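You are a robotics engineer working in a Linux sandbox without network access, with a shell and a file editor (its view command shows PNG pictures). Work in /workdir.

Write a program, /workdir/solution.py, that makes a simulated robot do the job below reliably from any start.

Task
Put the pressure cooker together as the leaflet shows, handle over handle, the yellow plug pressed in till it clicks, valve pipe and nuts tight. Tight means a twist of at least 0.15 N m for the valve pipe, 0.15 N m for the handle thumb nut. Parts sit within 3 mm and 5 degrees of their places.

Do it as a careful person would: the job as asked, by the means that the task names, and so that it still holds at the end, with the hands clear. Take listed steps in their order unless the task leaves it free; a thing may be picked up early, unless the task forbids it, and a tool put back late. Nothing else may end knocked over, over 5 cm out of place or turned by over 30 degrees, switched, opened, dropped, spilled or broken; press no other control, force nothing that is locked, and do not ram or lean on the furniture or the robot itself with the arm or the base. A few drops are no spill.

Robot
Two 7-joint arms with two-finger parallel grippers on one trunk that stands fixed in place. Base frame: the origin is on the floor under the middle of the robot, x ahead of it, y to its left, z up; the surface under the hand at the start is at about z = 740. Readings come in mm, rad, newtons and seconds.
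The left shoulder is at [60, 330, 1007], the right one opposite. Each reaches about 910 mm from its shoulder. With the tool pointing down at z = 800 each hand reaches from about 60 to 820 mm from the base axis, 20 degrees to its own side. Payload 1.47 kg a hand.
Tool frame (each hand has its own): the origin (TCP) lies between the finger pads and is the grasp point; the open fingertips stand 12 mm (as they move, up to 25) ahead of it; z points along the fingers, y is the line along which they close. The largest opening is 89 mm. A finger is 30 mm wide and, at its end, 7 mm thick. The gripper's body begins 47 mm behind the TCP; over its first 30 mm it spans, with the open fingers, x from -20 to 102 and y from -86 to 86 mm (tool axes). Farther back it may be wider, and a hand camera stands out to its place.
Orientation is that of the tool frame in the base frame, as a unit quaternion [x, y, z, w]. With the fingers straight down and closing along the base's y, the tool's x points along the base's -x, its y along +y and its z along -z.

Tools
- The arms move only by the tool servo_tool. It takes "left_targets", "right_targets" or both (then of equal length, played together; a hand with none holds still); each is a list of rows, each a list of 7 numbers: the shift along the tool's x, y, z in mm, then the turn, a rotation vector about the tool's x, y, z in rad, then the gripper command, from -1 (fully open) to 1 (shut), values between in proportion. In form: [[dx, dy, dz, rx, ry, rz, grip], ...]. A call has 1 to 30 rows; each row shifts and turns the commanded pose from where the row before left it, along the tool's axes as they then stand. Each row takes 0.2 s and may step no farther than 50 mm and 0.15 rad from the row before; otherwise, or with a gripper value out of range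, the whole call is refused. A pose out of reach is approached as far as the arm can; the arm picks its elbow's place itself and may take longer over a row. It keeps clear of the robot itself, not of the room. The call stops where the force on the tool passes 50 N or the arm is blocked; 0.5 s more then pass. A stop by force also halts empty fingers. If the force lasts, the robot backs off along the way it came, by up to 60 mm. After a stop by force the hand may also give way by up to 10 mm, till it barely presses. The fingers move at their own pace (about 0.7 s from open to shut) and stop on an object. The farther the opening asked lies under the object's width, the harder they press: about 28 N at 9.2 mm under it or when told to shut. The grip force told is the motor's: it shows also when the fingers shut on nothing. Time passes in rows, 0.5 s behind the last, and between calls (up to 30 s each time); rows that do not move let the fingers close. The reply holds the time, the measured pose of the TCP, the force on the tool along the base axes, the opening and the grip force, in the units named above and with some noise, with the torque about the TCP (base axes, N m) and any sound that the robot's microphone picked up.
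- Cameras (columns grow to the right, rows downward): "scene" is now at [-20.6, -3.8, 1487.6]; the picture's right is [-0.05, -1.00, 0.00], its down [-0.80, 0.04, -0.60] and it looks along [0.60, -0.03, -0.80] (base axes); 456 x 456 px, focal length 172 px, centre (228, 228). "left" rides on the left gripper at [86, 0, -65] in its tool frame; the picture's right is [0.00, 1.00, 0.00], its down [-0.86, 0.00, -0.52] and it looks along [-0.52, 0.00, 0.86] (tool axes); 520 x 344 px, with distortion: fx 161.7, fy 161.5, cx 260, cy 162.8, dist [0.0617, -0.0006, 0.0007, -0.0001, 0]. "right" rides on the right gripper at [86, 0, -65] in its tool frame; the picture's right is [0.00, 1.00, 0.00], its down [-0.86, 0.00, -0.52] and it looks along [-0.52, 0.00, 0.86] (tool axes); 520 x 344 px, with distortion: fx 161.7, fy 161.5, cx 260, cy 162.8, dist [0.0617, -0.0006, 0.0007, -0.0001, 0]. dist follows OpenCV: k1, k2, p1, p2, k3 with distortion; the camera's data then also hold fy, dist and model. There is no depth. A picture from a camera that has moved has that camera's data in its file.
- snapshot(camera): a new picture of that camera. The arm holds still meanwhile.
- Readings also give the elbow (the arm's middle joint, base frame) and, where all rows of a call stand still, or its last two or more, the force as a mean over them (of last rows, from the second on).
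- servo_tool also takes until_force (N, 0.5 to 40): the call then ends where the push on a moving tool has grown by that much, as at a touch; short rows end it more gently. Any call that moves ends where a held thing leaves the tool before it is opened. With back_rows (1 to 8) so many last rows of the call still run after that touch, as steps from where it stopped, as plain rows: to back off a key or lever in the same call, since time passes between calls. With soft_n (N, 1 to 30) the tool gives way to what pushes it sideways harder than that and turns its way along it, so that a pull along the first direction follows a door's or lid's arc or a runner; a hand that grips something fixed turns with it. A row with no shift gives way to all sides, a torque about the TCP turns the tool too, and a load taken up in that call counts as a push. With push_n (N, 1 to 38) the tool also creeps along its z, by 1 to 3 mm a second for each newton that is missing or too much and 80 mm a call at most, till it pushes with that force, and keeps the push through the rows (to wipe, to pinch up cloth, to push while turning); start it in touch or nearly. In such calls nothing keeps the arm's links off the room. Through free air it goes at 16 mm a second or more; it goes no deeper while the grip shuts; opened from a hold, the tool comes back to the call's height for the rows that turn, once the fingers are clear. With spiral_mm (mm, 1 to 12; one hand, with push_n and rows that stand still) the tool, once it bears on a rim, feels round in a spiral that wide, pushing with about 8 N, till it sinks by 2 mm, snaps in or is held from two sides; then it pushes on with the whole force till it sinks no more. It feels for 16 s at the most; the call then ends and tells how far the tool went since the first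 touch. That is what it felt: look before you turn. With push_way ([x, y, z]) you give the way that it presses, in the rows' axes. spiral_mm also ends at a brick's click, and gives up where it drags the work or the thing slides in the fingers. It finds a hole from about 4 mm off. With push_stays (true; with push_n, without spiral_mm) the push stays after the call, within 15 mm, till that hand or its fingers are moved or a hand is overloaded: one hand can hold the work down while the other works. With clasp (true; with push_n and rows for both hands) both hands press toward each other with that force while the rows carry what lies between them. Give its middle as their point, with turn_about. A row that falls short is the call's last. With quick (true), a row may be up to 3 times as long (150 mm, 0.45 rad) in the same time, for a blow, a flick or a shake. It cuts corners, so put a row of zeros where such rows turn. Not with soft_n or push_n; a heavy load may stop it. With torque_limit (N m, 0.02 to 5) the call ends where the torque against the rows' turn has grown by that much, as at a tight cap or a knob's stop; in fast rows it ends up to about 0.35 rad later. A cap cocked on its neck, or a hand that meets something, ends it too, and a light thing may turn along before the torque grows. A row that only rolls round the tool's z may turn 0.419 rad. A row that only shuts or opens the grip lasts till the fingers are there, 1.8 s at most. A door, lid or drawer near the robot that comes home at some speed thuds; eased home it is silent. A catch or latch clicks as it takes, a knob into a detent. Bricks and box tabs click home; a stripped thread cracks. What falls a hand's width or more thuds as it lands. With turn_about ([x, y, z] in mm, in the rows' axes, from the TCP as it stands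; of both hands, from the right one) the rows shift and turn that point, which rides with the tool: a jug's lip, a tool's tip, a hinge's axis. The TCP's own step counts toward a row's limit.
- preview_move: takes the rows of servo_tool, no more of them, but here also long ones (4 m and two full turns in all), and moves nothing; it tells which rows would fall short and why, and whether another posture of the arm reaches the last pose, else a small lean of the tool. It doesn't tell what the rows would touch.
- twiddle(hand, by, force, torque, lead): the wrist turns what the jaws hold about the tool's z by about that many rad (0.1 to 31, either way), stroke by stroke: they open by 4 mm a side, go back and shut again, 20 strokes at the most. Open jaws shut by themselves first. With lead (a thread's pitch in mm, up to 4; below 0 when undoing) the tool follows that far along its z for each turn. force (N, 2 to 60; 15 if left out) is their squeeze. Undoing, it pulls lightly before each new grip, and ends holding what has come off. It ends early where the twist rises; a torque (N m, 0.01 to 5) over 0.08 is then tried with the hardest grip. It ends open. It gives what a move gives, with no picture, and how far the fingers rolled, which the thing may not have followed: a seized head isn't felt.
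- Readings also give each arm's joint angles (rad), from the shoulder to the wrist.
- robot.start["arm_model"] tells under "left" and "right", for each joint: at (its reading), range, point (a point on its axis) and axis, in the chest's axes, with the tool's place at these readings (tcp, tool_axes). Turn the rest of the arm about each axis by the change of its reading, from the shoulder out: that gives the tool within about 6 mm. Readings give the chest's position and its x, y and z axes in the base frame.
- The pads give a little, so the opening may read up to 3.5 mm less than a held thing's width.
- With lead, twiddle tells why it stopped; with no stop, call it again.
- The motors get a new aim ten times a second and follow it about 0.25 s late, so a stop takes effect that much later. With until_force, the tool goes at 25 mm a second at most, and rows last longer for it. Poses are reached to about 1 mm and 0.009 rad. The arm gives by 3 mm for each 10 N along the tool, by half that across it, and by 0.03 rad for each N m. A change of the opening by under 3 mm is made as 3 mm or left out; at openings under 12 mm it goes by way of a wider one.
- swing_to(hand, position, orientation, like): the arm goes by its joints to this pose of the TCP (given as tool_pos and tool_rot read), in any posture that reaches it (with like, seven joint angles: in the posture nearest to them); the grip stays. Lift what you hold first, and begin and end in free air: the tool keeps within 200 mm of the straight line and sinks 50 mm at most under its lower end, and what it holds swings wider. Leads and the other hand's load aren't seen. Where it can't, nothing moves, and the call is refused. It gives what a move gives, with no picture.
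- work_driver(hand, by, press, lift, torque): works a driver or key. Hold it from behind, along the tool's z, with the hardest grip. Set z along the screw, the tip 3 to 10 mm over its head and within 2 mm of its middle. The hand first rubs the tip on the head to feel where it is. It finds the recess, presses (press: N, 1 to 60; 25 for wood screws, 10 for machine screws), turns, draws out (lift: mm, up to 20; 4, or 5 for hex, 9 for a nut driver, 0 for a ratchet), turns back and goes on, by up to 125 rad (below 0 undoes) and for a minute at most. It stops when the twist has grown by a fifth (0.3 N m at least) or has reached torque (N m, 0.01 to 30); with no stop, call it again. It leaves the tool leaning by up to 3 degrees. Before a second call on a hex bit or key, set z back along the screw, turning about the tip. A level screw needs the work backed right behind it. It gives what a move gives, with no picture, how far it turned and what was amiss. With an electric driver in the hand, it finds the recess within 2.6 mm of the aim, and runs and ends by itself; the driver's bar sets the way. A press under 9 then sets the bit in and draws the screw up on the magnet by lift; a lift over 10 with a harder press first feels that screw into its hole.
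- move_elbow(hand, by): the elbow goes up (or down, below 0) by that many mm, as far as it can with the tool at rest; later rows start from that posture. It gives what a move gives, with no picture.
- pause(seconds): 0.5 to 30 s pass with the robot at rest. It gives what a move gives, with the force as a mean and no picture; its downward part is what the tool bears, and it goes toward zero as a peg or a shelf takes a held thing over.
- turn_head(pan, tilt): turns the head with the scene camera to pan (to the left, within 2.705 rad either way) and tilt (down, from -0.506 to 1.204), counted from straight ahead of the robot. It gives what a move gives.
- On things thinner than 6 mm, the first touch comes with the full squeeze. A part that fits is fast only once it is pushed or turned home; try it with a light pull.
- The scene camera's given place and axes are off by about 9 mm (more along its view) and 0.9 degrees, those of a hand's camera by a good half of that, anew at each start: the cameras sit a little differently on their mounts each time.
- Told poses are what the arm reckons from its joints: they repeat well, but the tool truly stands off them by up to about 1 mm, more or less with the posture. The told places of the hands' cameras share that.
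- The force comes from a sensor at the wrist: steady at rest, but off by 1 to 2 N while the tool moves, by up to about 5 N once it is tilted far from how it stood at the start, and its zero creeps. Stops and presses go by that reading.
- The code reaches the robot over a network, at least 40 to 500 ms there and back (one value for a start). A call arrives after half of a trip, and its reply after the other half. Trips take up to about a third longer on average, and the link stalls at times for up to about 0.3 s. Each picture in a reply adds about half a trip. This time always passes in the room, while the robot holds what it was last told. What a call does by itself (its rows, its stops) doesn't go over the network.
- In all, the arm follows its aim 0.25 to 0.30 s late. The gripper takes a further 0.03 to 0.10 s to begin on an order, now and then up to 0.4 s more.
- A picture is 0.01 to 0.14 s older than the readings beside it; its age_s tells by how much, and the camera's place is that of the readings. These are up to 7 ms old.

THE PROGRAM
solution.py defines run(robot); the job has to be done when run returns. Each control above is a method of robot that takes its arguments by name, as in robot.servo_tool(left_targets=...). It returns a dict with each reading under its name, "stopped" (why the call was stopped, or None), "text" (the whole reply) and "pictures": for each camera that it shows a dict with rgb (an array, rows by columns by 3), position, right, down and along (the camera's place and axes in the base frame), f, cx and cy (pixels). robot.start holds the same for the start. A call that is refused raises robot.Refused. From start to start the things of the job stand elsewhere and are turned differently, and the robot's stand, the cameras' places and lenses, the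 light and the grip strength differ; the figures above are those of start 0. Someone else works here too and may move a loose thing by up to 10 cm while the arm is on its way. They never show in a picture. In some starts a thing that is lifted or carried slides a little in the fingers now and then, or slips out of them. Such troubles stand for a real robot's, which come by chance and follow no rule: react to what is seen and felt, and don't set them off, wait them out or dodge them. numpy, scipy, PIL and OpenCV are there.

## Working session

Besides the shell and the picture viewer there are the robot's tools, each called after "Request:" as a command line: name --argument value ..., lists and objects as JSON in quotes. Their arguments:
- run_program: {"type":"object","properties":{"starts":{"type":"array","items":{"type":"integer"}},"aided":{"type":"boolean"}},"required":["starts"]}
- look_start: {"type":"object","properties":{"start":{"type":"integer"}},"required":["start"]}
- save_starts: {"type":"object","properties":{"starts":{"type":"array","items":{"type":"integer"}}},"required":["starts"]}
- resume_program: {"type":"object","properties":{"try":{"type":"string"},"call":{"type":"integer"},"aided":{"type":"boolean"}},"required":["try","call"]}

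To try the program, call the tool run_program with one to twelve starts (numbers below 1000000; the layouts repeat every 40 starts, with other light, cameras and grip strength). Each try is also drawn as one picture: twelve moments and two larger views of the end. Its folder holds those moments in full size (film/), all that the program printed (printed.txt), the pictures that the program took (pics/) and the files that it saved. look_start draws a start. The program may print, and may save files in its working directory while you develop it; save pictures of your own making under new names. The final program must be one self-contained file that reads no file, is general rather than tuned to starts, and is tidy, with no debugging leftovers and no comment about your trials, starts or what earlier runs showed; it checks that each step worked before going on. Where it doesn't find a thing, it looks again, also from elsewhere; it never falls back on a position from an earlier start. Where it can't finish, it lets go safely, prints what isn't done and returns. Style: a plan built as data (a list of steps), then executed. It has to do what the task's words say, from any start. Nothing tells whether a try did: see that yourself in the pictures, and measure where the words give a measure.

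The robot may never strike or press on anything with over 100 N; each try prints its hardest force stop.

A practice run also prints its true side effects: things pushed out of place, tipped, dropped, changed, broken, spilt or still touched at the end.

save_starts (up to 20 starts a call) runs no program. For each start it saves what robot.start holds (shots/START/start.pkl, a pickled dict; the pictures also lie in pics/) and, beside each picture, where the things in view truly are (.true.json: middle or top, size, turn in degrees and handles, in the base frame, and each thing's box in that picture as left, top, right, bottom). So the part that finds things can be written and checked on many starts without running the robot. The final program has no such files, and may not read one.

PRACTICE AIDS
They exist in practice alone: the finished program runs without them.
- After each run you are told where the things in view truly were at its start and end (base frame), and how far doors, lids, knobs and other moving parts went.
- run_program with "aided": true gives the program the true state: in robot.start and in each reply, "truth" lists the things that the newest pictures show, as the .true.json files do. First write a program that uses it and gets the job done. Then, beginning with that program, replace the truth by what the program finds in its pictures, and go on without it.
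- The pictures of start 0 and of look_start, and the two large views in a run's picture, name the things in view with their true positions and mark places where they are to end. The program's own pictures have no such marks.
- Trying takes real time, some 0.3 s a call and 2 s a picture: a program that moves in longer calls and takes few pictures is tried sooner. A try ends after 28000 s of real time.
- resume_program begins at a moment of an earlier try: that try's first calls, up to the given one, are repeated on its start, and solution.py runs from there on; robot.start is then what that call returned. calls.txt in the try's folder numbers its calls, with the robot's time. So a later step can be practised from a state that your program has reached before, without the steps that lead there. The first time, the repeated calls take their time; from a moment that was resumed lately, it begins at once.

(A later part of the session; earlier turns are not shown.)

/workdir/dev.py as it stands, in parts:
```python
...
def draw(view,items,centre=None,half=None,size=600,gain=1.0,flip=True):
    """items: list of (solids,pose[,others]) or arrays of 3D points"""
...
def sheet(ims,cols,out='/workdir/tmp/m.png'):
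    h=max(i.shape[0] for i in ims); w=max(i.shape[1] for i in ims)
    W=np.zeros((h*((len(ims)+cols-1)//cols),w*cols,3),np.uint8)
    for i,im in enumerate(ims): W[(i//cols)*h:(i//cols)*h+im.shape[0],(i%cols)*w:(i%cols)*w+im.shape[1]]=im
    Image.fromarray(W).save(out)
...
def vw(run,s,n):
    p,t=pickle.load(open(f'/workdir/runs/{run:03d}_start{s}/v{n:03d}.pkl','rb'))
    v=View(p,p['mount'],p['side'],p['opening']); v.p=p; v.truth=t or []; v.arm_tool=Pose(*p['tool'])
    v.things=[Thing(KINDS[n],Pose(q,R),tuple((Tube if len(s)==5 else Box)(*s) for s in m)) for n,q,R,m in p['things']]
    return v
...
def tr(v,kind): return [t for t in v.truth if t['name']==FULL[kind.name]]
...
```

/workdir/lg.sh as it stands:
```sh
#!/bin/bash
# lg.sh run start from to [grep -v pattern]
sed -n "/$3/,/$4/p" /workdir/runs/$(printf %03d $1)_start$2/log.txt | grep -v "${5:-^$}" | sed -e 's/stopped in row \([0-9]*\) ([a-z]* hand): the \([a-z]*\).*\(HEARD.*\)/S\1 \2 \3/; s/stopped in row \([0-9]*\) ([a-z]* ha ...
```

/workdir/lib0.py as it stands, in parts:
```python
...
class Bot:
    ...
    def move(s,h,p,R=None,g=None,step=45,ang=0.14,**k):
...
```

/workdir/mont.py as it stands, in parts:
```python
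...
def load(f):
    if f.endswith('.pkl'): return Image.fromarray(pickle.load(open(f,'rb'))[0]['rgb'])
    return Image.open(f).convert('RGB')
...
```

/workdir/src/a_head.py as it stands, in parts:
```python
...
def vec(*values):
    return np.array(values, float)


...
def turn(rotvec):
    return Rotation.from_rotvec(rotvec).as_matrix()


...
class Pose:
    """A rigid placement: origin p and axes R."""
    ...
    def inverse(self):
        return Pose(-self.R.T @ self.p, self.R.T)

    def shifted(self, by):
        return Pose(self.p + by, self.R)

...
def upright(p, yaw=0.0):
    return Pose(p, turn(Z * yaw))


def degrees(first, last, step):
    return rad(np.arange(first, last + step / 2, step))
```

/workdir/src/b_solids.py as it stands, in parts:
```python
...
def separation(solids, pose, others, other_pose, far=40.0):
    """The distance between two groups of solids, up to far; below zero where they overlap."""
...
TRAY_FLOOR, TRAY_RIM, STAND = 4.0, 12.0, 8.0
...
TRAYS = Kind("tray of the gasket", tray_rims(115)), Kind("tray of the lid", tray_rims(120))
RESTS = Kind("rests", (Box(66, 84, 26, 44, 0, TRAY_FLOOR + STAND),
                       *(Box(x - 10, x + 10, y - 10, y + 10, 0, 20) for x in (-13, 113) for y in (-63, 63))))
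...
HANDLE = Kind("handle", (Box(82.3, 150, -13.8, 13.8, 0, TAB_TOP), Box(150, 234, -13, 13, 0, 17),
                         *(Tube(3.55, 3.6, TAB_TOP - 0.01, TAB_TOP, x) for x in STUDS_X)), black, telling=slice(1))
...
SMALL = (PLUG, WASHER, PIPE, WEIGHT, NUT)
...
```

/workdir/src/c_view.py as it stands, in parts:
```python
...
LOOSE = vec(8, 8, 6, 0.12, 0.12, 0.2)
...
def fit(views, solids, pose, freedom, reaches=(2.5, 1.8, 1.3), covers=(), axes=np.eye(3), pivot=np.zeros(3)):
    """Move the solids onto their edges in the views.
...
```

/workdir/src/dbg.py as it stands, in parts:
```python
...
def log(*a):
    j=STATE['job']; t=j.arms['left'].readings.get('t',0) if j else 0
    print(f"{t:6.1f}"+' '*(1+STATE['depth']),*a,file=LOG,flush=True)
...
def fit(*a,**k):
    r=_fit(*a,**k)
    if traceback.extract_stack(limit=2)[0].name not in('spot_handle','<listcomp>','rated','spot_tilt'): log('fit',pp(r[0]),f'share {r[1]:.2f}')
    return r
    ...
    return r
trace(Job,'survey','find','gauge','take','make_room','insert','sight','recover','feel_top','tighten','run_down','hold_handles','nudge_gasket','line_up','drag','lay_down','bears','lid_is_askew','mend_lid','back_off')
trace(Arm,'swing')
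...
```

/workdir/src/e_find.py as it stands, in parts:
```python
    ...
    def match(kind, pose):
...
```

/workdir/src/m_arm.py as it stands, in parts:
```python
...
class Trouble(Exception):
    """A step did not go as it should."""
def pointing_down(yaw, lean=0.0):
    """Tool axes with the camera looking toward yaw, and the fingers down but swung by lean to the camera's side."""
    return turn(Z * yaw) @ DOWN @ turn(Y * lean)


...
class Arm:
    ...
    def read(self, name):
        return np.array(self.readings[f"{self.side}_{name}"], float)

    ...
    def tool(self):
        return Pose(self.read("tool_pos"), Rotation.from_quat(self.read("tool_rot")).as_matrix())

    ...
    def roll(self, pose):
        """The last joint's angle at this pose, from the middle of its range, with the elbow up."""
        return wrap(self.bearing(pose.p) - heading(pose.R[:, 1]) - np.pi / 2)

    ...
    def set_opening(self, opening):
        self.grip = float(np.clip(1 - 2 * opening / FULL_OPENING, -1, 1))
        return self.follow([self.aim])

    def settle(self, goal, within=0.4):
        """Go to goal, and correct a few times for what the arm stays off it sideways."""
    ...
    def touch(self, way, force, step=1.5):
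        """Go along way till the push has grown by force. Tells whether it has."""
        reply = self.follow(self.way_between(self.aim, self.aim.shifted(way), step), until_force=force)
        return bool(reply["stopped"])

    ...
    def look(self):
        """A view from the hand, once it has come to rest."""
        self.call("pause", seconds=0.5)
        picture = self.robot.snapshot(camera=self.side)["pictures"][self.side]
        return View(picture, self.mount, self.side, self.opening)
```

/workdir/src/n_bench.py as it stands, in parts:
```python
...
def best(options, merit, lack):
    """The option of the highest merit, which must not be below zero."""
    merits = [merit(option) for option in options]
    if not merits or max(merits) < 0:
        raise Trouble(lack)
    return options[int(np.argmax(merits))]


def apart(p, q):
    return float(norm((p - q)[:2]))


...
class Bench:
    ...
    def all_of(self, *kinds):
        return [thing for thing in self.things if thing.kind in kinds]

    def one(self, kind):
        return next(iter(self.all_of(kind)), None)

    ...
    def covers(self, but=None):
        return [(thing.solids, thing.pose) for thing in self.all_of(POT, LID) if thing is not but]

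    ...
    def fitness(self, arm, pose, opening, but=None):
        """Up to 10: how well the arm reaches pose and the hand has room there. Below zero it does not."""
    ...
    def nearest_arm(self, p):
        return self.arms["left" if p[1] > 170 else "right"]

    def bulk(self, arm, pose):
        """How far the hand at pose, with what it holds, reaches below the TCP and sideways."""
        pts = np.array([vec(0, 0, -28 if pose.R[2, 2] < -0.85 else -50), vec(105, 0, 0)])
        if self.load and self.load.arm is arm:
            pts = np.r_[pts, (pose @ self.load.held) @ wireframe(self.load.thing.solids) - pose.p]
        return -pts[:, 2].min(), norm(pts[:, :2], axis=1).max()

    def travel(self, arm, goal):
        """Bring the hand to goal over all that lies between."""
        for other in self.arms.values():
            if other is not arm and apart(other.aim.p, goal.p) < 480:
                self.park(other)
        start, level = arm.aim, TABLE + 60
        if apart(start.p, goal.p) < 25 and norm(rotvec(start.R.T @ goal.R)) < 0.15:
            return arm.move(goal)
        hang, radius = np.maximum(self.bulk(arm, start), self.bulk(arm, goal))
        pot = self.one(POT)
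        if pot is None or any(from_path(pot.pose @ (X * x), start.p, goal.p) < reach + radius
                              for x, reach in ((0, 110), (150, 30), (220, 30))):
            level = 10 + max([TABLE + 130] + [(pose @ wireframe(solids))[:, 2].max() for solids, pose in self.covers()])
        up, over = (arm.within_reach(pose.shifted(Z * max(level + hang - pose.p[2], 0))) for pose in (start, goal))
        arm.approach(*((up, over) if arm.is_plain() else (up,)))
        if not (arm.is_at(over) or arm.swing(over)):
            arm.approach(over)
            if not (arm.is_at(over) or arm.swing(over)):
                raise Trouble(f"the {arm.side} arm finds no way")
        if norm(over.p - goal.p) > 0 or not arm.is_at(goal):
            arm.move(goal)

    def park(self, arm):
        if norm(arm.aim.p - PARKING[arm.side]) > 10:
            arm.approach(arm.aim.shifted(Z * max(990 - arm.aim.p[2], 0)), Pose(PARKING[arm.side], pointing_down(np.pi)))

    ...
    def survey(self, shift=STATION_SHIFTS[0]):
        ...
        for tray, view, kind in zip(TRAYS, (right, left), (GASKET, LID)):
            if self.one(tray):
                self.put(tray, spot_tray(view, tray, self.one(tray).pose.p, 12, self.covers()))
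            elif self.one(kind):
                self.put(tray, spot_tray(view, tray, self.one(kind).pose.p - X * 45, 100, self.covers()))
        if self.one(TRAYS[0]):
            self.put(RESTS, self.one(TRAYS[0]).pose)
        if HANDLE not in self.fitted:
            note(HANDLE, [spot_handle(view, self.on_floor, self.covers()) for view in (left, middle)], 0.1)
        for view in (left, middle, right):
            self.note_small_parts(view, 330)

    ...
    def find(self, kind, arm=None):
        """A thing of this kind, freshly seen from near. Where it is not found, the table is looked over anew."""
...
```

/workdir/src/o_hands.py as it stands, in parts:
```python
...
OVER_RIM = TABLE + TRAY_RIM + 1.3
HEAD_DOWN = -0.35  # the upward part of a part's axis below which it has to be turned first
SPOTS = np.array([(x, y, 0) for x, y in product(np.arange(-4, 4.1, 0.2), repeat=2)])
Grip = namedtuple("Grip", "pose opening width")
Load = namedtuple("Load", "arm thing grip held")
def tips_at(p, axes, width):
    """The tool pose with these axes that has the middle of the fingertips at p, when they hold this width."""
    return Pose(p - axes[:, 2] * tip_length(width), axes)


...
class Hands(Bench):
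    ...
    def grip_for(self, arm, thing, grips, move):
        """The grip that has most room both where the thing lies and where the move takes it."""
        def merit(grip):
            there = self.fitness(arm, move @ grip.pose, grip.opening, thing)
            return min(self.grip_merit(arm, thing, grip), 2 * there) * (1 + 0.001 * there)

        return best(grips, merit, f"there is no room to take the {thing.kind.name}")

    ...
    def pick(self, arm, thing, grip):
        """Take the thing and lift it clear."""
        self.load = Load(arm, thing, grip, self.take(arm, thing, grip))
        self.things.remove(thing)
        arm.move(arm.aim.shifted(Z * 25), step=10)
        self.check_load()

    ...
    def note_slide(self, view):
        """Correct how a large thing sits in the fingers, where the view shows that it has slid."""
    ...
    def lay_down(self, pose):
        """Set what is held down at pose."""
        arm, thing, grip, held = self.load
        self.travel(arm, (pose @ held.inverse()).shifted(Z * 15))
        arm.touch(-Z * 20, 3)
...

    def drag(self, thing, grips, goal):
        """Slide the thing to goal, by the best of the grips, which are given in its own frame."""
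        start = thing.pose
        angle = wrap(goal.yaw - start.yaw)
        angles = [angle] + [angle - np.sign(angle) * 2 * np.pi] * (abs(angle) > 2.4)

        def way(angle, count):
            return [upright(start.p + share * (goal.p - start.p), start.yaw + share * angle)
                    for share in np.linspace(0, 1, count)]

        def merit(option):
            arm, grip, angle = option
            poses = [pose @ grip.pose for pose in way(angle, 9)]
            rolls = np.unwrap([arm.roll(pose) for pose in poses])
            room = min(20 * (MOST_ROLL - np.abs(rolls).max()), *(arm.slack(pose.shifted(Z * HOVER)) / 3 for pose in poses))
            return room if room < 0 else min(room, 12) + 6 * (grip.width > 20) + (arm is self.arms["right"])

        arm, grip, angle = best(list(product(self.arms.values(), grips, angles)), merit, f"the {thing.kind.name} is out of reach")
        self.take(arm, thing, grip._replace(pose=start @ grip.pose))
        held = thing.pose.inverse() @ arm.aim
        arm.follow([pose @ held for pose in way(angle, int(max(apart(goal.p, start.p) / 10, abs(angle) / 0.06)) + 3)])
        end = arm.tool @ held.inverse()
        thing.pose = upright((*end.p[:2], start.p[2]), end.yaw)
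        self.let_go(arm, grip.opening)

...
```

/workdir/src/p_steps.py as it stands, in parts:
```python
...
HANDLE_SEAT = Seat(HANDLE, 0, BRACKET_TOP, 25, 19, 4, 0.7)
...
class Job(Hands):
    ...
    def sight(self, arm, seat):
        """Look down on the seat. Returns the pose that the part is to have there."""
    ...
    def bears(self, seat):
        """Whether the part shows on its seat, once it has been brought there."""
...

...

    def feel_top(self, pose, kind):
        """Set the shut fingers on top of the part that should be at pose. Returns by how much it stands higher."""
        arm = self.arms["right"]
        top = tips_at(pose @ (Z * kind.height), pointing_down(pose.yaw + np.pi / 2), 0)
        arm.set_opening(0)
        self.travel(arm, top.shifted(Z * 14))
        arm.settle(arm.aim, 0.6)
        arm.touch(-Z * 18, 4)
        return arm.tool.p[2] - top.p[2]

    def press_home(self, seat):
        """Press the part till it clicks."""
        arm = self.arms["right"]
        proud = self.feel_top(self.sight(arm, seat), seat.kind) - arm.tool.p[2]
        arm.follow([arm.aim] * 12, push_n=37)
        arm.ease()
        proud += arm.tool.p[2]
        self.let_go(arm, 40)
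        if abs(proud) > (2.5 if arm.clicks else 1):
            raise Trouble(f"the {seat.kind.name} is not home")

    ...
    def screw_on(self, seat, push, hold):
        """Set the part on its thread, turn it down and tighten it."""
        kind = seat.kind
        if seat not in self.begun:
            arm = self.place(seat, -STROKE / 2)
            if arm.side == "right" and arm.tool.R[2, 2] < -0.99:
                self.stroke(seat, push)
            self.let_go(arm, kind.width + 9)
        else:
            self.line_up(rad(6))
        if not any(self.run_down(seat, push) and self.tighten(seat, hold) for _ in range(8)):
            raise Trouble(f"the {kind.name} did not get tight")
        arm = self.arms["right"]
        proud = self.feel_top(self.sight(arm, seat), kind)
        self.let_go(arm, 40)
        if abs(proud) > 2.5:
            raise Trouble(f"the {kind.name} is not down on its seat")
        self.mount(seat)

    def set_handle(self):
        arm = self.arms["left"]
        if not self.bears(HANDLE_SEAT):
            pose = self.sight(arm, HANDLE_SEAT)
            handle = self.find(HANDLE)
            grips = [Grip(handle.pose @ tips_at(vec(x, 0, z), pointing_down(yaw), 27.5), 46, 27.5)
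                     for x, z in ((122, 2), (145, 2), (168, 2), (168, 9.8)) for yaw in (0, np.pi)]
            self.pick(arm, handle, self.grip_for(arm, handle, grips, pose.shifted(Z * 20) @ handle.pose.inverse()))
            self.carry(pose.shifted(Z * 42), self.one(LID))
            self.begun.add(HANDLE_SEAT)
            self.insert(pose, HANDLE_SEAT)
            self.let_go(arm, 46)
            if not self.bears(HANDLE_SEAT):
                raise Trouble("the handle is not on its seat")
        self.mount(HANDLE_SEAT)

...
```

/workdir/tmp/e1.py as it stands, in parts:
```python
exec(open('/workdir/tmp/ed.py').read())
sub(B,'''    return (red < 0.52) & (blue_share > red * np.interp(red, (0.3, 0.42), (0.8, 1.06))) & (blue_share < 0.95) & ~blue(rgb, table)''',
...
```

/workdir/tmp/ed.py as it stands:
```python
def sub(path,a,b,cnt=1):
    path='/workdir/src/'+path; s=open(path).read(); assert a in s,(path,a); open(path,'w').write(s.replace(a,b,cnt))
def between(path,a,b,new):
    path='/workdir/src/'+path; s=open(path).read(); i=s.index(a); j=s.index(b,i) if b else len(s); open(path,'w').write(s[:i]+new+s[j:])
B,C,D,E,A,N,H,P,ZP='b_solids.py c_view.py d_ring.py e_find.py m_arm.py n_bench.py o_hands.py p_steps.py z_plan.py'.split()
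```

```bash
cd /workdir && W=165 ./lg.sh 56 38 "===== put the lid handle" "> run_down" "coverage\|spot_turn\|small \|> find\|< find\|bears\|\. [a-z]* {} " | head -70
```

```text
 887.6 ===== put the lid handle on
 887.6 > sight left seat handle
 899.9 look #69 left [450.5,103.2,964.1] y30.5 t180 w 60.0 | 
 899.9 fit [566.7,40.4,853.3] y120.4 t0 share 0.84
 899.9 < sight [566.7,40.4,870.3] y120.4 t0
 908.6 look #70 left [491.6,363.7,877.2] y-8.5 t180 w 60.0 | 
 908.6 fit [580.9,510.9,744.0] y-98.2 t0 share 0.86
 908.6 > take left handle [580.9,510.9,744.0] y-98.2 t0 ([563.4,390.2,770.6] y81.8 t180,46,27.50)
 918.5 look #71 left [563.4,389.9,802.4] y81.6 t180 w 46.1 | handle[558,354,753]y-98t0
 918.5 fit [581.1,511.5,744.0] y-98.3 t0 share 0.92
 921.6 . left {uf: 5} [563.1 390.4 773.1] F [-0.7 0.2 -0.5] Tz -0.01 w 45.6 
 924.3 . left {uf: 4} [564.2 390.2 770.9] F [-0.8 0.1 -0.4] Tz -0.01 w 45.6 
 925.7 < take [121.8,0.0,27.2] y-179.8 t180
 929.2 !!!!! put the lid handle on Trouble(the left arm did not get through: S4 held
 929.2 > recover
 929.2 > back_off
 932.8 > mend_lid
 932.8 > lid_is_askew
 937.3 look #72 left [566.3,28.2,982.5] y84.8 t180 w 12.0 | lid[555,60,877]y121t0 washer[566,40,890]y-91t0 weight[566,41,919]y-90t0 plug[592,-3,884]y-149t0 pipe[567,
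 946.7 look #73 left [576.3,47.8,983.0] y-144.3 t180 w 12.0 | lid[555,60,877]y121t0 washer[566,40,890]y-91t0 weight[566,41,919]y-90t0 plug[592,-3,884]y-149t0 pipe[56
 953.3 look #74 left [555.7,45.6,982.7] y-29.7 t180 w 12.0 | lid[555,60,877]y121t0 washer[566,40,890]y-91t0 weight[566,41,919]y-90t0 plug[592,-3,884]y-149t0 pipe[567
 953.3 < lid_is_askew False
 953.3 ===== put the lid handle on
 953.3 > sight left seat handle
 964.8 look #75 left [450.4,104.3,965.3] y30.6 t180 w 12.0 | 
 964.8 fit [566.4,40.4,853.3] y120.4 t0 share 0.82
 964.8 < sight [566.4,40.4,870.3] y120.4 t0
 976.6 look #76 right [444.7,-125.4,817.7] y0.1 t180 w 40.3 | nut[512,-124,748]y37t0
 983.9 look #77 right [444.8,-230.0,817.4] y0.1 t180 w 40.3 | 
 983.9 identify nut [512.0,-123.4,740.0] y0.0 t0 [ 512. -123.4 748. ]
 990.8 look #78 right [512.2,-268.6,821.6] y-0.3 t180 w 40.3 | nut[580,-267,752]y-67t0
 999.0 look #79 right [513.0,-164.6,820.8] y-0.3 t180 w 40.3 | nut[562,-113,748]y37t0
 999.0 identify nut [580.0,-267.2,744.0] y0.0 t0 [ 580. -267.2 752. ]
 999.0 > survey [0. 0. 0.]
1005.1 look #80 left [561.3,329.8,1028.6] y0.0 t160 w 12.0 | 
1010.1 look #81 right [561.2,-321.4,1028.0] y0.1 t160 w 40.3 | 
1017.9 look #82 right [580.4,-0.8,1058.1] y0.1 t160 w 40.3 | 
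1017.9 fit [662.2,-288.5,740.0] y0.1 t0 share 0.70
1017.9 fit [679.1,334.9,740.0] y-8.3 t0 share 0.67
1031.1 look #83 left [478.9,376.2,876.6] y-2.2 t180 w 12.0 | 
1031.1 fit [552.1,533.4,744.0] y-92.0 t0 share 0.73
1031.1 > take left handle [552.1,533.4,744.0] y-92.0 t0 ([546.1,365.5,778.4] y88.0 t180,46,27.50)
1042.0 look #84 left [546.6,364.7,809.8] y88.1 t180 w 46.1 | handle[546,373,753]y-92t180
1042.0 fit [553.0,528.9,744.0] y-92.5 t0 share 0.49
1045.1 . left {uf: 5} [546.9 365.2 780.6] F [-0.6 0.1 -0.6] Tz 0.0 w 46.1 
1047.8 . left {uf: 4} [546.1 364.9 778.5] F [-0.8 0.1 -0.5] Tz -0.01 w 46.1 
1049.6 < take [168.7,0.0,34.3] y-179.9 t180
1059.8 look #85 left [479.6,185.1,946.3] y-59.7 t180 w 28.1 | handle[484,178,921]y120t180
1059.8 fit [565.3,39.4,921.7] y120.1 t3 share 0.53
1059.8 fit [562.5,41.3,897.6] y120.2 t7 share 0.42
1059.8 fit [565.3,39.3,923.9] y120.3 t4 share 0.49
1059.8 fit [562.9,38.0,912.6] y119.7 t5 share 0.37
1059.8 fit [563.4,41.4,898.4] y120.1 t3 share 0.38
1059.8 fit [565.8,39.4,928.4] y121.0 t8 share 0.40
1059.8 fit [562.9,37.8,908.5] y119.5 t4 share 0.25
1059.8 fit [563.2,42.5,884.5] y120.2 t7 share 0.25
1059.8 fit [564.7,38.6,921.9] y120.8 t8 share 0.34
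1059.8 fit [566.7,40.6,853.3] y120.7 t0 share 0.80
1059.8 > insert [566.4,40.4,870.3] y120.4 t0 seat handle
1070.2 . left {uf: 4} [481.2 184.6 926. ] F [-1.2 1.1 -0.8] Tz -0.02 w 28.1 S8 force
1075.0 . left {uf: 4} [481.1 184.5 926.6] F [-1.2 0.8 0.7] Tz -0.01 w 28.1 S6 force
1082.6 . left {uf: 4} [480.8 184.6 926.2] F [-0.4 0.2 0.1] Tz 0.01 w 28.1 S7 force
1087.4 . left {uf: 4} [481.1 185.3 926.4] F [-1.1 0.8 -0.4] Tz -0.03 w 28.1 S6 force
1097.7 . left {uf: 4} [480.8 185.3 926.6] F [-1.1 0.7 -0.2] Tz -0.03 w 28.1 S7 force
1107.9 . left {uf: 4} [481. 184.5 926. ] F [-1.4 0.7 0.7] Tz -0.03 w 28.1 S7 force
1118.0 . left {uf: 4} [480.7 184.6 926. ] F [-1.1 0.9 0.3] Tz -0.04 w 28.1 S7 force
1124.0 . left {uf: 4} [482.8 184.6 926.1] F [-0.7 0.7 0.1] Tz -0.02 w 28.1 S6 force
1134.6 . left {uf: 4} [482.2 185.5 926.1] F [-0.8 0.6 -0.9] Tz 0.0 w 28.1 S7 force
1139.5 . left {uf: 4} [480.3 184.2 926. ] F [-1.6 0.9 1.4] Tz -0.04 w 28.1 S7 force
1144.3 . left {uf: 4} [481.1 183.8 926. ] F [-0.9 0.9 -0.2] Tz -0.02 w 28.1 S6 force
```

```bash
cd /workdir && n=$(grep -n "!!!!! screw the outer" runs/056_start2/log.txt | head -1 | cut -d: -f1); sed -n "$((n-9)),$((n+4))p" runs/056_start2/log.txt | sed -e 's/  */ /g; s/, /,/g' | cut -c1-150; cat tmp/slips.py | head -30; python3 tmp/slips.py 30 | cut -c1-150
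```

```text
1174.5 > take right nut [547.1,-269.2,744.0] y0.0 t0 ([547.1,-269.2,776.9] y-0.0 t180,37.00,21.00)
1176.9 . right {} [ 480.6 -375.8 821.2] F [-0.2 0. -1.1] Tz -0.01 w 36.8 
1181.2 look #107 right [546.8,-269.7,809.2] y0.0 t180 w 36.8 | nut[546,-269,752]y-101t0
1181.2 coverage 0.86
1184.3 . right {'until_force': 5} [ 547.4 -268.5 780.8] F [-0.6 0.2 -1. ] Tz 0.0 w 36.8 
1188.9 . right {'until_force': 4} [ 547. -269.4 776. ] F [-0.6 0.2 -1.1] Tz -0.01 w 36.8 
1189.9 . right {} [ 546.9 -269.4 775.9] F [-0.6 0.2 -1. ] Tz -0.01 w 21.6 
1189.9 < take [0.3,0.0,31.9] y-0.0 t180
1194.0 . right {} [ 532.6 -136.2 971.6] F [-0.6 0.2 -1.1] Tz -0.01 w 0.0 stopped in row 11 (right hand): the held thing left the tool; the comm HEARD 
1194.0 !!!!! screw the outer thumb nut tight Trouble('the right arm did not get through: stopped in row 11 (right hand): the held thing left the tool;
1194.0 > recover
1194.0 > back_off
1195.0 . right {} [ 532.7 -136.4 971.7] F [-0.4 0. -1. ] Tz -0.01 w 12.0 HEARD thud,thud
1195.0 > mend_lid
import glob,re,sys
for f in sorted(glob.glob('/workdir/runs/*/log.txt')):
    if int(f.split('/')[-2][:3])<int(sys.argv[1]): continue
    L=open(f).read().split('\n'); last=None
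    for i,l in enumerate(L):
        if '> take' in l: last=l
        if '< take' in l: t0=float(l.split()[0])
        if ' . ' in l and 'held thing left' in l or ('slipped' in l and '!!!!!' in l):
            m=re.search(r'take (\w+) ([a-z ]+) (\[.*?\])',last); nxt=next((x for x in L[i:] if '> take' in x and m[2] in x),'')
            print(f.split('/')[-2],m[1],m[2],m[3],'dt',round(float(l.split()[0])-t0,1),'at',re.findall(r'\[.*?\]',l)[:1],'->',re.findall(r'\[.*?\] y\S+ t\d+',nxt)[:1])
033_start7 left lid [717.7, 283.1, 744.0] dt 1.5 at [] -> ['[717.6, 282.1, 744.0] y178.1 t0']
033_start7 right valve pipe [682.3, -270.2, 754.9] dt 4.4 at ['[ 704.9 -270.4  939.9]'] -> ['[703.2, -272.3, 754.9] y0.3 t90']
033_start7 right nut [557.0, -395.6, 744.0] dt 5.2 at ['[ 525.6 -127.9  972.5]'] -> []
035_start21 right valve pipe [685.3, -419.8, 744.0] dt 3.0 at ['[ 673.5 -395.3  938.8]'] -> ['[677.7, -376.7, 759.8] y-138.7 t116']
037_start10 left handle [568.3, 523.1, 744.0] dt 2.9 at ['[560.  400.9 937.1]'] -> ['[647.1, 514.6, 744.0] y-115.5 t0']
037_start21 right weight [624.4, -384.7, 744.0] dt 1.3 at ['[ 624.6 -384.6  803.6]'] -> ['[624.3, -386.7, 744.0] y0.0 t0']
037_start21 right weight [624.3, -386.7, 744.0] dt 2.8 at ['[ 625.5 -385.9  947.3]'] -> ['[627.5, -385.3, 744.0] y0.0 t0']
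044_start20 right washer [689.4, -199.3, 752.0] dt 74.0 at ['[ 689.5 -198.9  778. ]'] -> ['[690.0, -218.4, 744.0] y0.0 t0']
044_start24 right washer [688.9, -251.8, 752.0] dt 76.9 at ['[ 688.7 -252.1  777.3]'] -> ['[693.2, -275.1, 744.0] y0.0 t0']
044_start25 right weight [675.0, -335.4, 744.0] dt 2.8 at ['[ 674.6 -336.1  946.8]'] -> ['[677.0, -262.5, 757.9] y-91.2 t90']
044_start25 right weight [680.5, -286.0, 744.0] dt 2.7 at ['[ 679.6 -285.9  948.8]'] -> []
044_start29 right gasket [714.6, -285.3, 752.0] dt 3.2 at ['[ 717.3 -160.2  909.3]'] -> ['[721.5, -253.4, 752.0] y0.0 t0']
047_start34 right washer [662.4, -205.9, 744.0] dt 2.8 at ['[ 651.2 -216.9  849.2]'] -> ['[650.5, -209.9, 744.0] y0.0 t0']
047_start34 right washer [650.5, -209.9, 744.0] dt 3.7 at ['[ 675.  -204.4  904.9]'] -> []
047_start34 right weight [676.1, -235.6, 744.0] dt 2.9 at ['[ 620.7 -262.   918.2]'] -> ['[709.5, -208.6, 757.9] y-45.2 t90']
051_start20 right valve pipe [619.1, -323.5, 744.0] dt 141.1 at [] -> []
051_start34 right weight [675.6, -235.5, 744.0] dt 3.3 at ['[ 653.1 -175.   966.7]'] -> ['[815.3, -262.6, 757.9] y116.2 t90']
051_start38 left lid [731.5, 329.3, 744.0] dt 137.7 at [] -> []
056_start11 right weight [625.4, -284.5, 744.0] dt 1.4 at ['[ 625.3 -284.5  803.5]'] -> ['[625.5, -284.2, 744.0] y0.0 t0']
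056_start11 right weight [625.5, -284.2, 744.0] dt 1.6 at ['[ 624.7 -284.2  803.2]'] -> ['[625.3, -284.6, 744.0] y0.0 t0']
056_start2 right weight [638.7, -293.1, 744.0] dt 1.5 at ['[ 638.5 -292.9  803. ]'] -> ['[634.2, -290.9, 744.0] y0.0 t0']
056_start2 right nut [547.1, -269.2, 744.0] dt 4.1 at ['[ 532.6 -136.2  971.6]'] -> []
056_start38 left handle [580.9, 510.9, 744.0] dt 3.5 at ['[563.1 389.7 939.1]'] -> ['[552.1, 533.4, 744.0] y-92.0 t0']
```

```bash
cd /workdir && cat > tmp/t1.py <<'E'
exec(open('dev.py').read())
ims=[]
for n in (70,71,83,84):
    v=vw(56,38,n); t=tr(v,HANDLE)[0]
    ims.append(draw(v,[],centre=t['centre'],half=85 if n in(70,83) else 120,size=420,gain=1.8))
sheet(ims,2)
E
python3 tmp/t1.py
```

```text
(no output)
```

View /workdir/tmp/m.png

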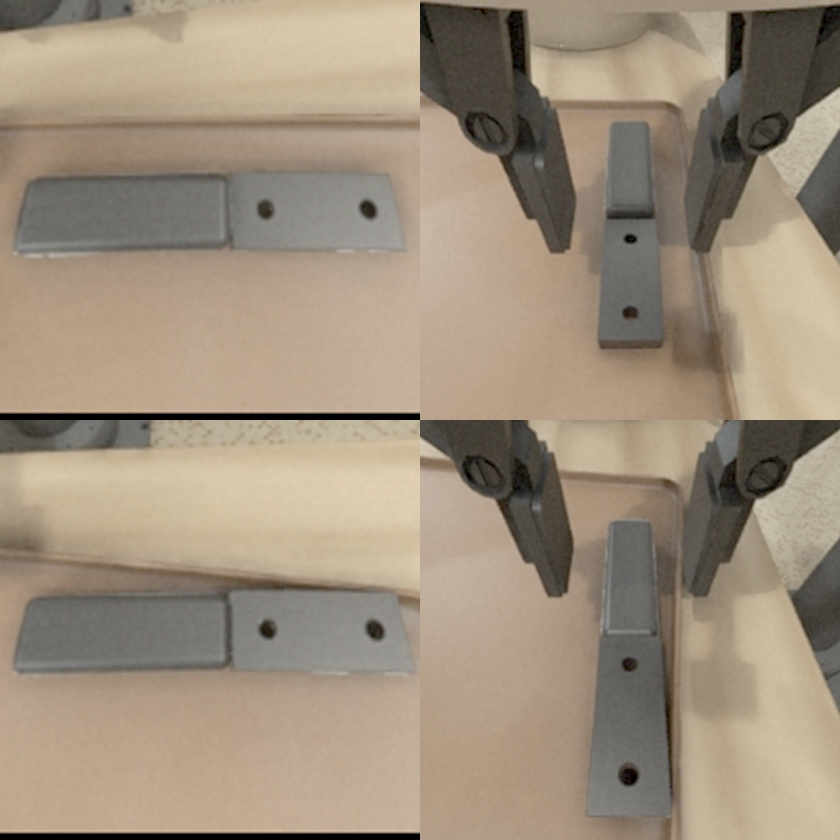

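```bash
cd /workdir && cat > tmp/hf.py <<'E'
exec(open('dev.py').read())
import re
FLIP=Pose(Z*17,turn(X*np.pi)); out=[]
for f in sorted(glob.glob('runs/0[345]*/log.txt')):
    r,s=map(int,re.match(r'.*/(\d+)_start(\d+)/',f).groups())
    if r<32: continue
    for m in re.finditer(r'> take left handle.*?look #(\d+)',open(f).read(),re.S):
        n=int(m[1]); V=[vw(r,s,n-1),vw(r,s,n)]; P=[t for t in V[1].things if t.kind is HANDLE][0].pose
        F=[fit(V,HANDLE.solids,p,LOOSE,pivot=X*158) for p in (P,P@FLIP)]
        out.append(f"{r}/{s} {F[0][1]:.2f} {F[1][1]:.2f} t{np.degrees(F[0][0].tilt):.0f},{np.degrees(F[1][0].tilt):.0f}")
print(' | '.join(out))
E
OMP_NUM_THREADS=1 python3 tmp/hf.py
```

```text
32/3 0.89 0.75 t1,179 | 32/30 0.50 0.53 t0,179 | 32/30 0.89 0.80 t1,178 | 32/5 0.88 0.79 t1,177 | 32/5 0.90 0.76 t2,177 | 32/5 0.91 0.78 t1,178 | 33/13 0.90 0.75 t1,179 | 33/22 0.92 0.80 t1,179 | 33/22 0.92 0.84 t1,178 | 33/3 0.91 0.83 t1,179 | 33/30 0.87 0.77 t2,179 | 33/7 0.91 0.86 t1,178 | 35/0 0.91 0.85 t1,178 | 35/14 0.90 0.80 t2,178 | 35/21 0.51 0.73 t0,178 | 35/21 0.93 0.81 t0,179 | 35/31 0.81 0.66 t1,179 | 35/35 0.93 0.78 t1,178 | 35/36 0.87 0.75 t2,177 | 35/8 0.91 0.74 t0,178 | 37/10 0.90 0.74 t0,179 | 37/10 0.91 0.75 t1,178 | 37/11 0.86 0.82 t1,179 | 37/15 0.88 0.80 t1,177 | 37/16 0.88 0.83 t1,179 | 37/21 0.90 0.77 t0,179 | 37/4 0.74 0.79 t1,178 | 37/6 0.93 0.86 t1,178 | 37/7 0.90 0.80 t1,178 | 37/9 0.88 0.79 t1,178 | 44/17 0.89 0.85 t1,178 | 44/18 0.83 0.82 t0,180 | 44/19 0.88 0.79 t1,178 | 44/23 0.90 0.86 t2,178 | 44/24 0.87 0.75 t3,179 | 44/26 0.85 0.68 t0,179 | 44/27 0.86 0.75 t0,178 | 44/28 0.67 0.58 t1,178 | 51/12 0.84 0.76 t0,179 | 51/12 0.81 0.76 t1,178 | 51/20 0.92 0.78 t0,179 | 51/24 0.89 0.77 t1,177 | 51/25 0.93 0.82 t1,178 | 51/29 0.92 0.84 t1,178 | 51/32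 0.89 0.76 t1,178 | 51/34 0.92 0.81 t1,178 | 51/37 0.92 0.87 t0,179 | 51/39 0.90 0.77 t1,178 | 51/5 0.94 0.80 t1,178 | 56/11 0.91 0.85 t1,178 | 56/12 0.83 0.78 t1,179 | 56/13 0.91 0.71 t1,179 | 56/2 0.92 0.85 t1,179 | 56/20 0.89 0.75 t0,179 | 56/22 0.92 0.89 t0,179 | 56/31 0.80 0.68 t2,178 | 56/32 0.91 0.76 t2,177 | 56/33 0.92 0.78 t1,177 | 56/36 0.92 0.85 t2,178 | 56/38 0.90 0.82 t0,179 | 56/38 0.76 0.90 t3,179 | 56/5 0.93 0.81 t1,178
```

```bash
cd /workdir && python3 - <<'E'
exec(open('tmp/ed.py').read())
sub(N,'''    def travel(self, arm, goal):
        """Bring the hand to goal over all that lies between."""
        for other in self.arms.values():
            if other is not arm and apart(other.aim.p, goal.p) < 480:
                self.park(other)
''','''    def travel(self, arm, goal, alone=True):
        """Bring the hand to goal over all that lies between; if it is to be alone there, the other hand makes way."""
        if alone and apart(self.other_arm(arm).aim.p, goal.p) < 480:
            self.park(self.other_arm(arm))
''')
sub(N,'''    def bulk(self''','''    def other_arm(self, arm):
        return self.arms["left" if arm.side == "right" else "right"]

    def bulk(self''')
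sub(N,"self.covers()) for view in (left, middle)], 0.1)","self.covers()) for view in views], 0.1)")
sub(H,'''HEAD_DOWN =''','''MEETING = vec(470, 0, 1130)
HEAD_DOWN =''')
sub(H,'''    def drag(self''','''    def hand_over(self, held):
        """Pass what is held to the other hand, which comes from the opposite side and is to have it at the pose held."""
        giver, thing, grip, _ = self.load
        taker = self.other_arm(giver)
        self.travel(giver, Pose(MEETING, pointing_down(taker.sense * np.pi / 2, np.pi / 2)))
        self.note_slide(giver.look())
        goal = giver.tool @ self.load.held @ held.inverse()
        taker.set_opening(grip.opening + 14)
        self.travel(taker, goal @ Pose(-Z * 200), alone=False)
        taker.move(goal @ Pose(-Z * 45))
        if taker.touch(goal.p - taker.aim.p, 6, 5):
            raise Trouble(f"the fingers met something on their way to the {thing.kind.name}")
        taker.set_opening(0)
        if abs(taker.opening - grip.width) > 2.5:
            raise Trouble(f"the fingers missed the {thing.kind.name}")
        self.load = Load(taker, thing, grip, held)
        giver.set_opening(grip.opening + 14)
        giver.move(giver.aim @ Pose(-Z * 200))
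        self.park(giver)

    def drag(self''')
between(P,'    def feel_top','    def press_home','''    def feel_top(self, arm, pose, kind):
        """Set the shut fingers on top of the part that should be at pose. Returns by how much it stands higher."""
        tops = [tips_at(pose @ (Z * kind.height), pointing_down(pose.yaw + side * np.pi / 2), 0) for side in (1, -1)]
        top = min(tops, key=lambda top: abs(arm.roll(top)))
        arm.set_opening(0)
        self.travel(arm, top.shifted(Z * 14))
        arm.settle(arm.aim, 0.6)
        arm.touch(-Z * 21, 4)
        return arm.tool.p[2] - top.p[2]

''')
sub(P,"self.feel_top(self.sight(arm, seat), seat.kind)","self.feel_top(arm, self.sight(arm, seat), seat.kind)")
sub(P,"self.feel_top(self.sight(arm, seat), kind)","self.feel_top(arm, self.sight(arm, seat), kind)")
between(P,'    def set_handle','            grips = [Grip(handle.pose','''    def is_upturned(self, handle):
        """Feel for the step between the handle's tab and its bar, which its underside lacks."""
        arm, heights = self.nearest_arm(handle.middle), []
        for x in (138, 164):
            heights.append(self.feel_top(arm, handle.pose @ Pose(X * x), HANDLE))
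            arm.move(arm.aim.shifted(Z * 18))
        if heights[1] < -5:
            raise Trouble("the handle is no longer where it was seen")
        return heights[1] - heights[0] < 2.5

    def turn_over(self, handle):
        """Pass the upturned handle from hand to hand, and lay it on the other tray the right way up."""
        giver = self.nearest_arm(handle.middle)
        taker = self.other_arm(giver)
        grips = [Grip(handle.pose @ tips_at(vec(x, 0, z), pointing_down(yaw), 27), 46, 27)
                 for x, z, yaw in product((185, 210), (4, 9.8), (0, np.pi))]
        grip = self.grip_for(giver, handle, grips, Pose())
        held = tips_at(vec(122, 0, 2), handle.pose.R.T @ grip.pose.R, 27).inverse()
        tray = self.one(TRAYS[taker.side == "left"]).pose
        homes = [tray @ upright((x, y, TRAY_FLOOR), yaw) @ Pose(-X * 158)
                 for x, y, yaw in product(range(-100, 101, 25), range(-75, 76, 25), degrees(0, 270, 90))]

        def merit(home):
            room = [separation(HANDLE.solids, home, other.solids, other.pose) / 2 for other in self.all_of(*TRAYS, RESTS, *SMALL)]
            return min(*room, 2 * self.fitness(taker, home @ held.inverse(), grip.opening))

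        home = best(homes, merit, "there is no room to lay the handle down")
        handle.pose = handle.pose @ Pose(Z * HANDLE.height, turn(X * np.pi))
        self.pick(giver, handle, grip)
        self.hand_over(held)
        handle.pose = home
        self.lay_down(home)

    def set_handle(self):
        if not self.bears(HANDLE_SEAT):
            handle = self.find(HANDLE)
            if self.is_upturned(handle):
                self.turn_over(handle)
            arm = self.nearest_arm(self.one(HANDLE).middle)
            pose = self.sight(arm, HANDLE_SEAT)
            handle = self.find(HANDLE)
''')
E
sed -i "s/'spot_handle','<listcomp>','rated','spot_tilt'/'spot_handle','<listcomp>','rated','spot_tilt','note_slide'/; s/'mend_lid','back_off')/'mend_lid','back_off','is_upturned','hand_over')/" src/dbg.py
grep -n "def track" -A 26 src/n_bench.py | grep -n "upright\|pivot"; ls runs/056_start38/state_13*; python3 -c "
import pickle;print(pickle.load(open('runs/056_start38/state_13.pkl.again','rb'))['t'])"; grep " 95[1-4]\.. s" runs/056_start38/calls.txt
```

```text
6:187-        covers, pivot = self.covers(thing) * (LID not in self.fitted), X * 158 * (thing.kind is HANDLE)
18:199-            turned = [thing.pose @ upright(pivot, yaw) @ Pose(-pivot) for yaw in degrees(-8, 8, 2)]
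20:201-            pose, share = fit([view], thing.solids, pose, LEVEL_TURNED, covers=covers, pivot=pivot)
24:205-        moved = max(apart(pose @ pivot, thing.pose @ pivot), 50 * abs(wrap(pose.yaw - thing.pose.yaw)) * all_round)
runs/056_start38/state_13.pkl
runs/056_start38/state_13.pkl.again
953.3
464 951.7 s servo_tool
465 953.3 s pause
466 954.0 s snapshot
```

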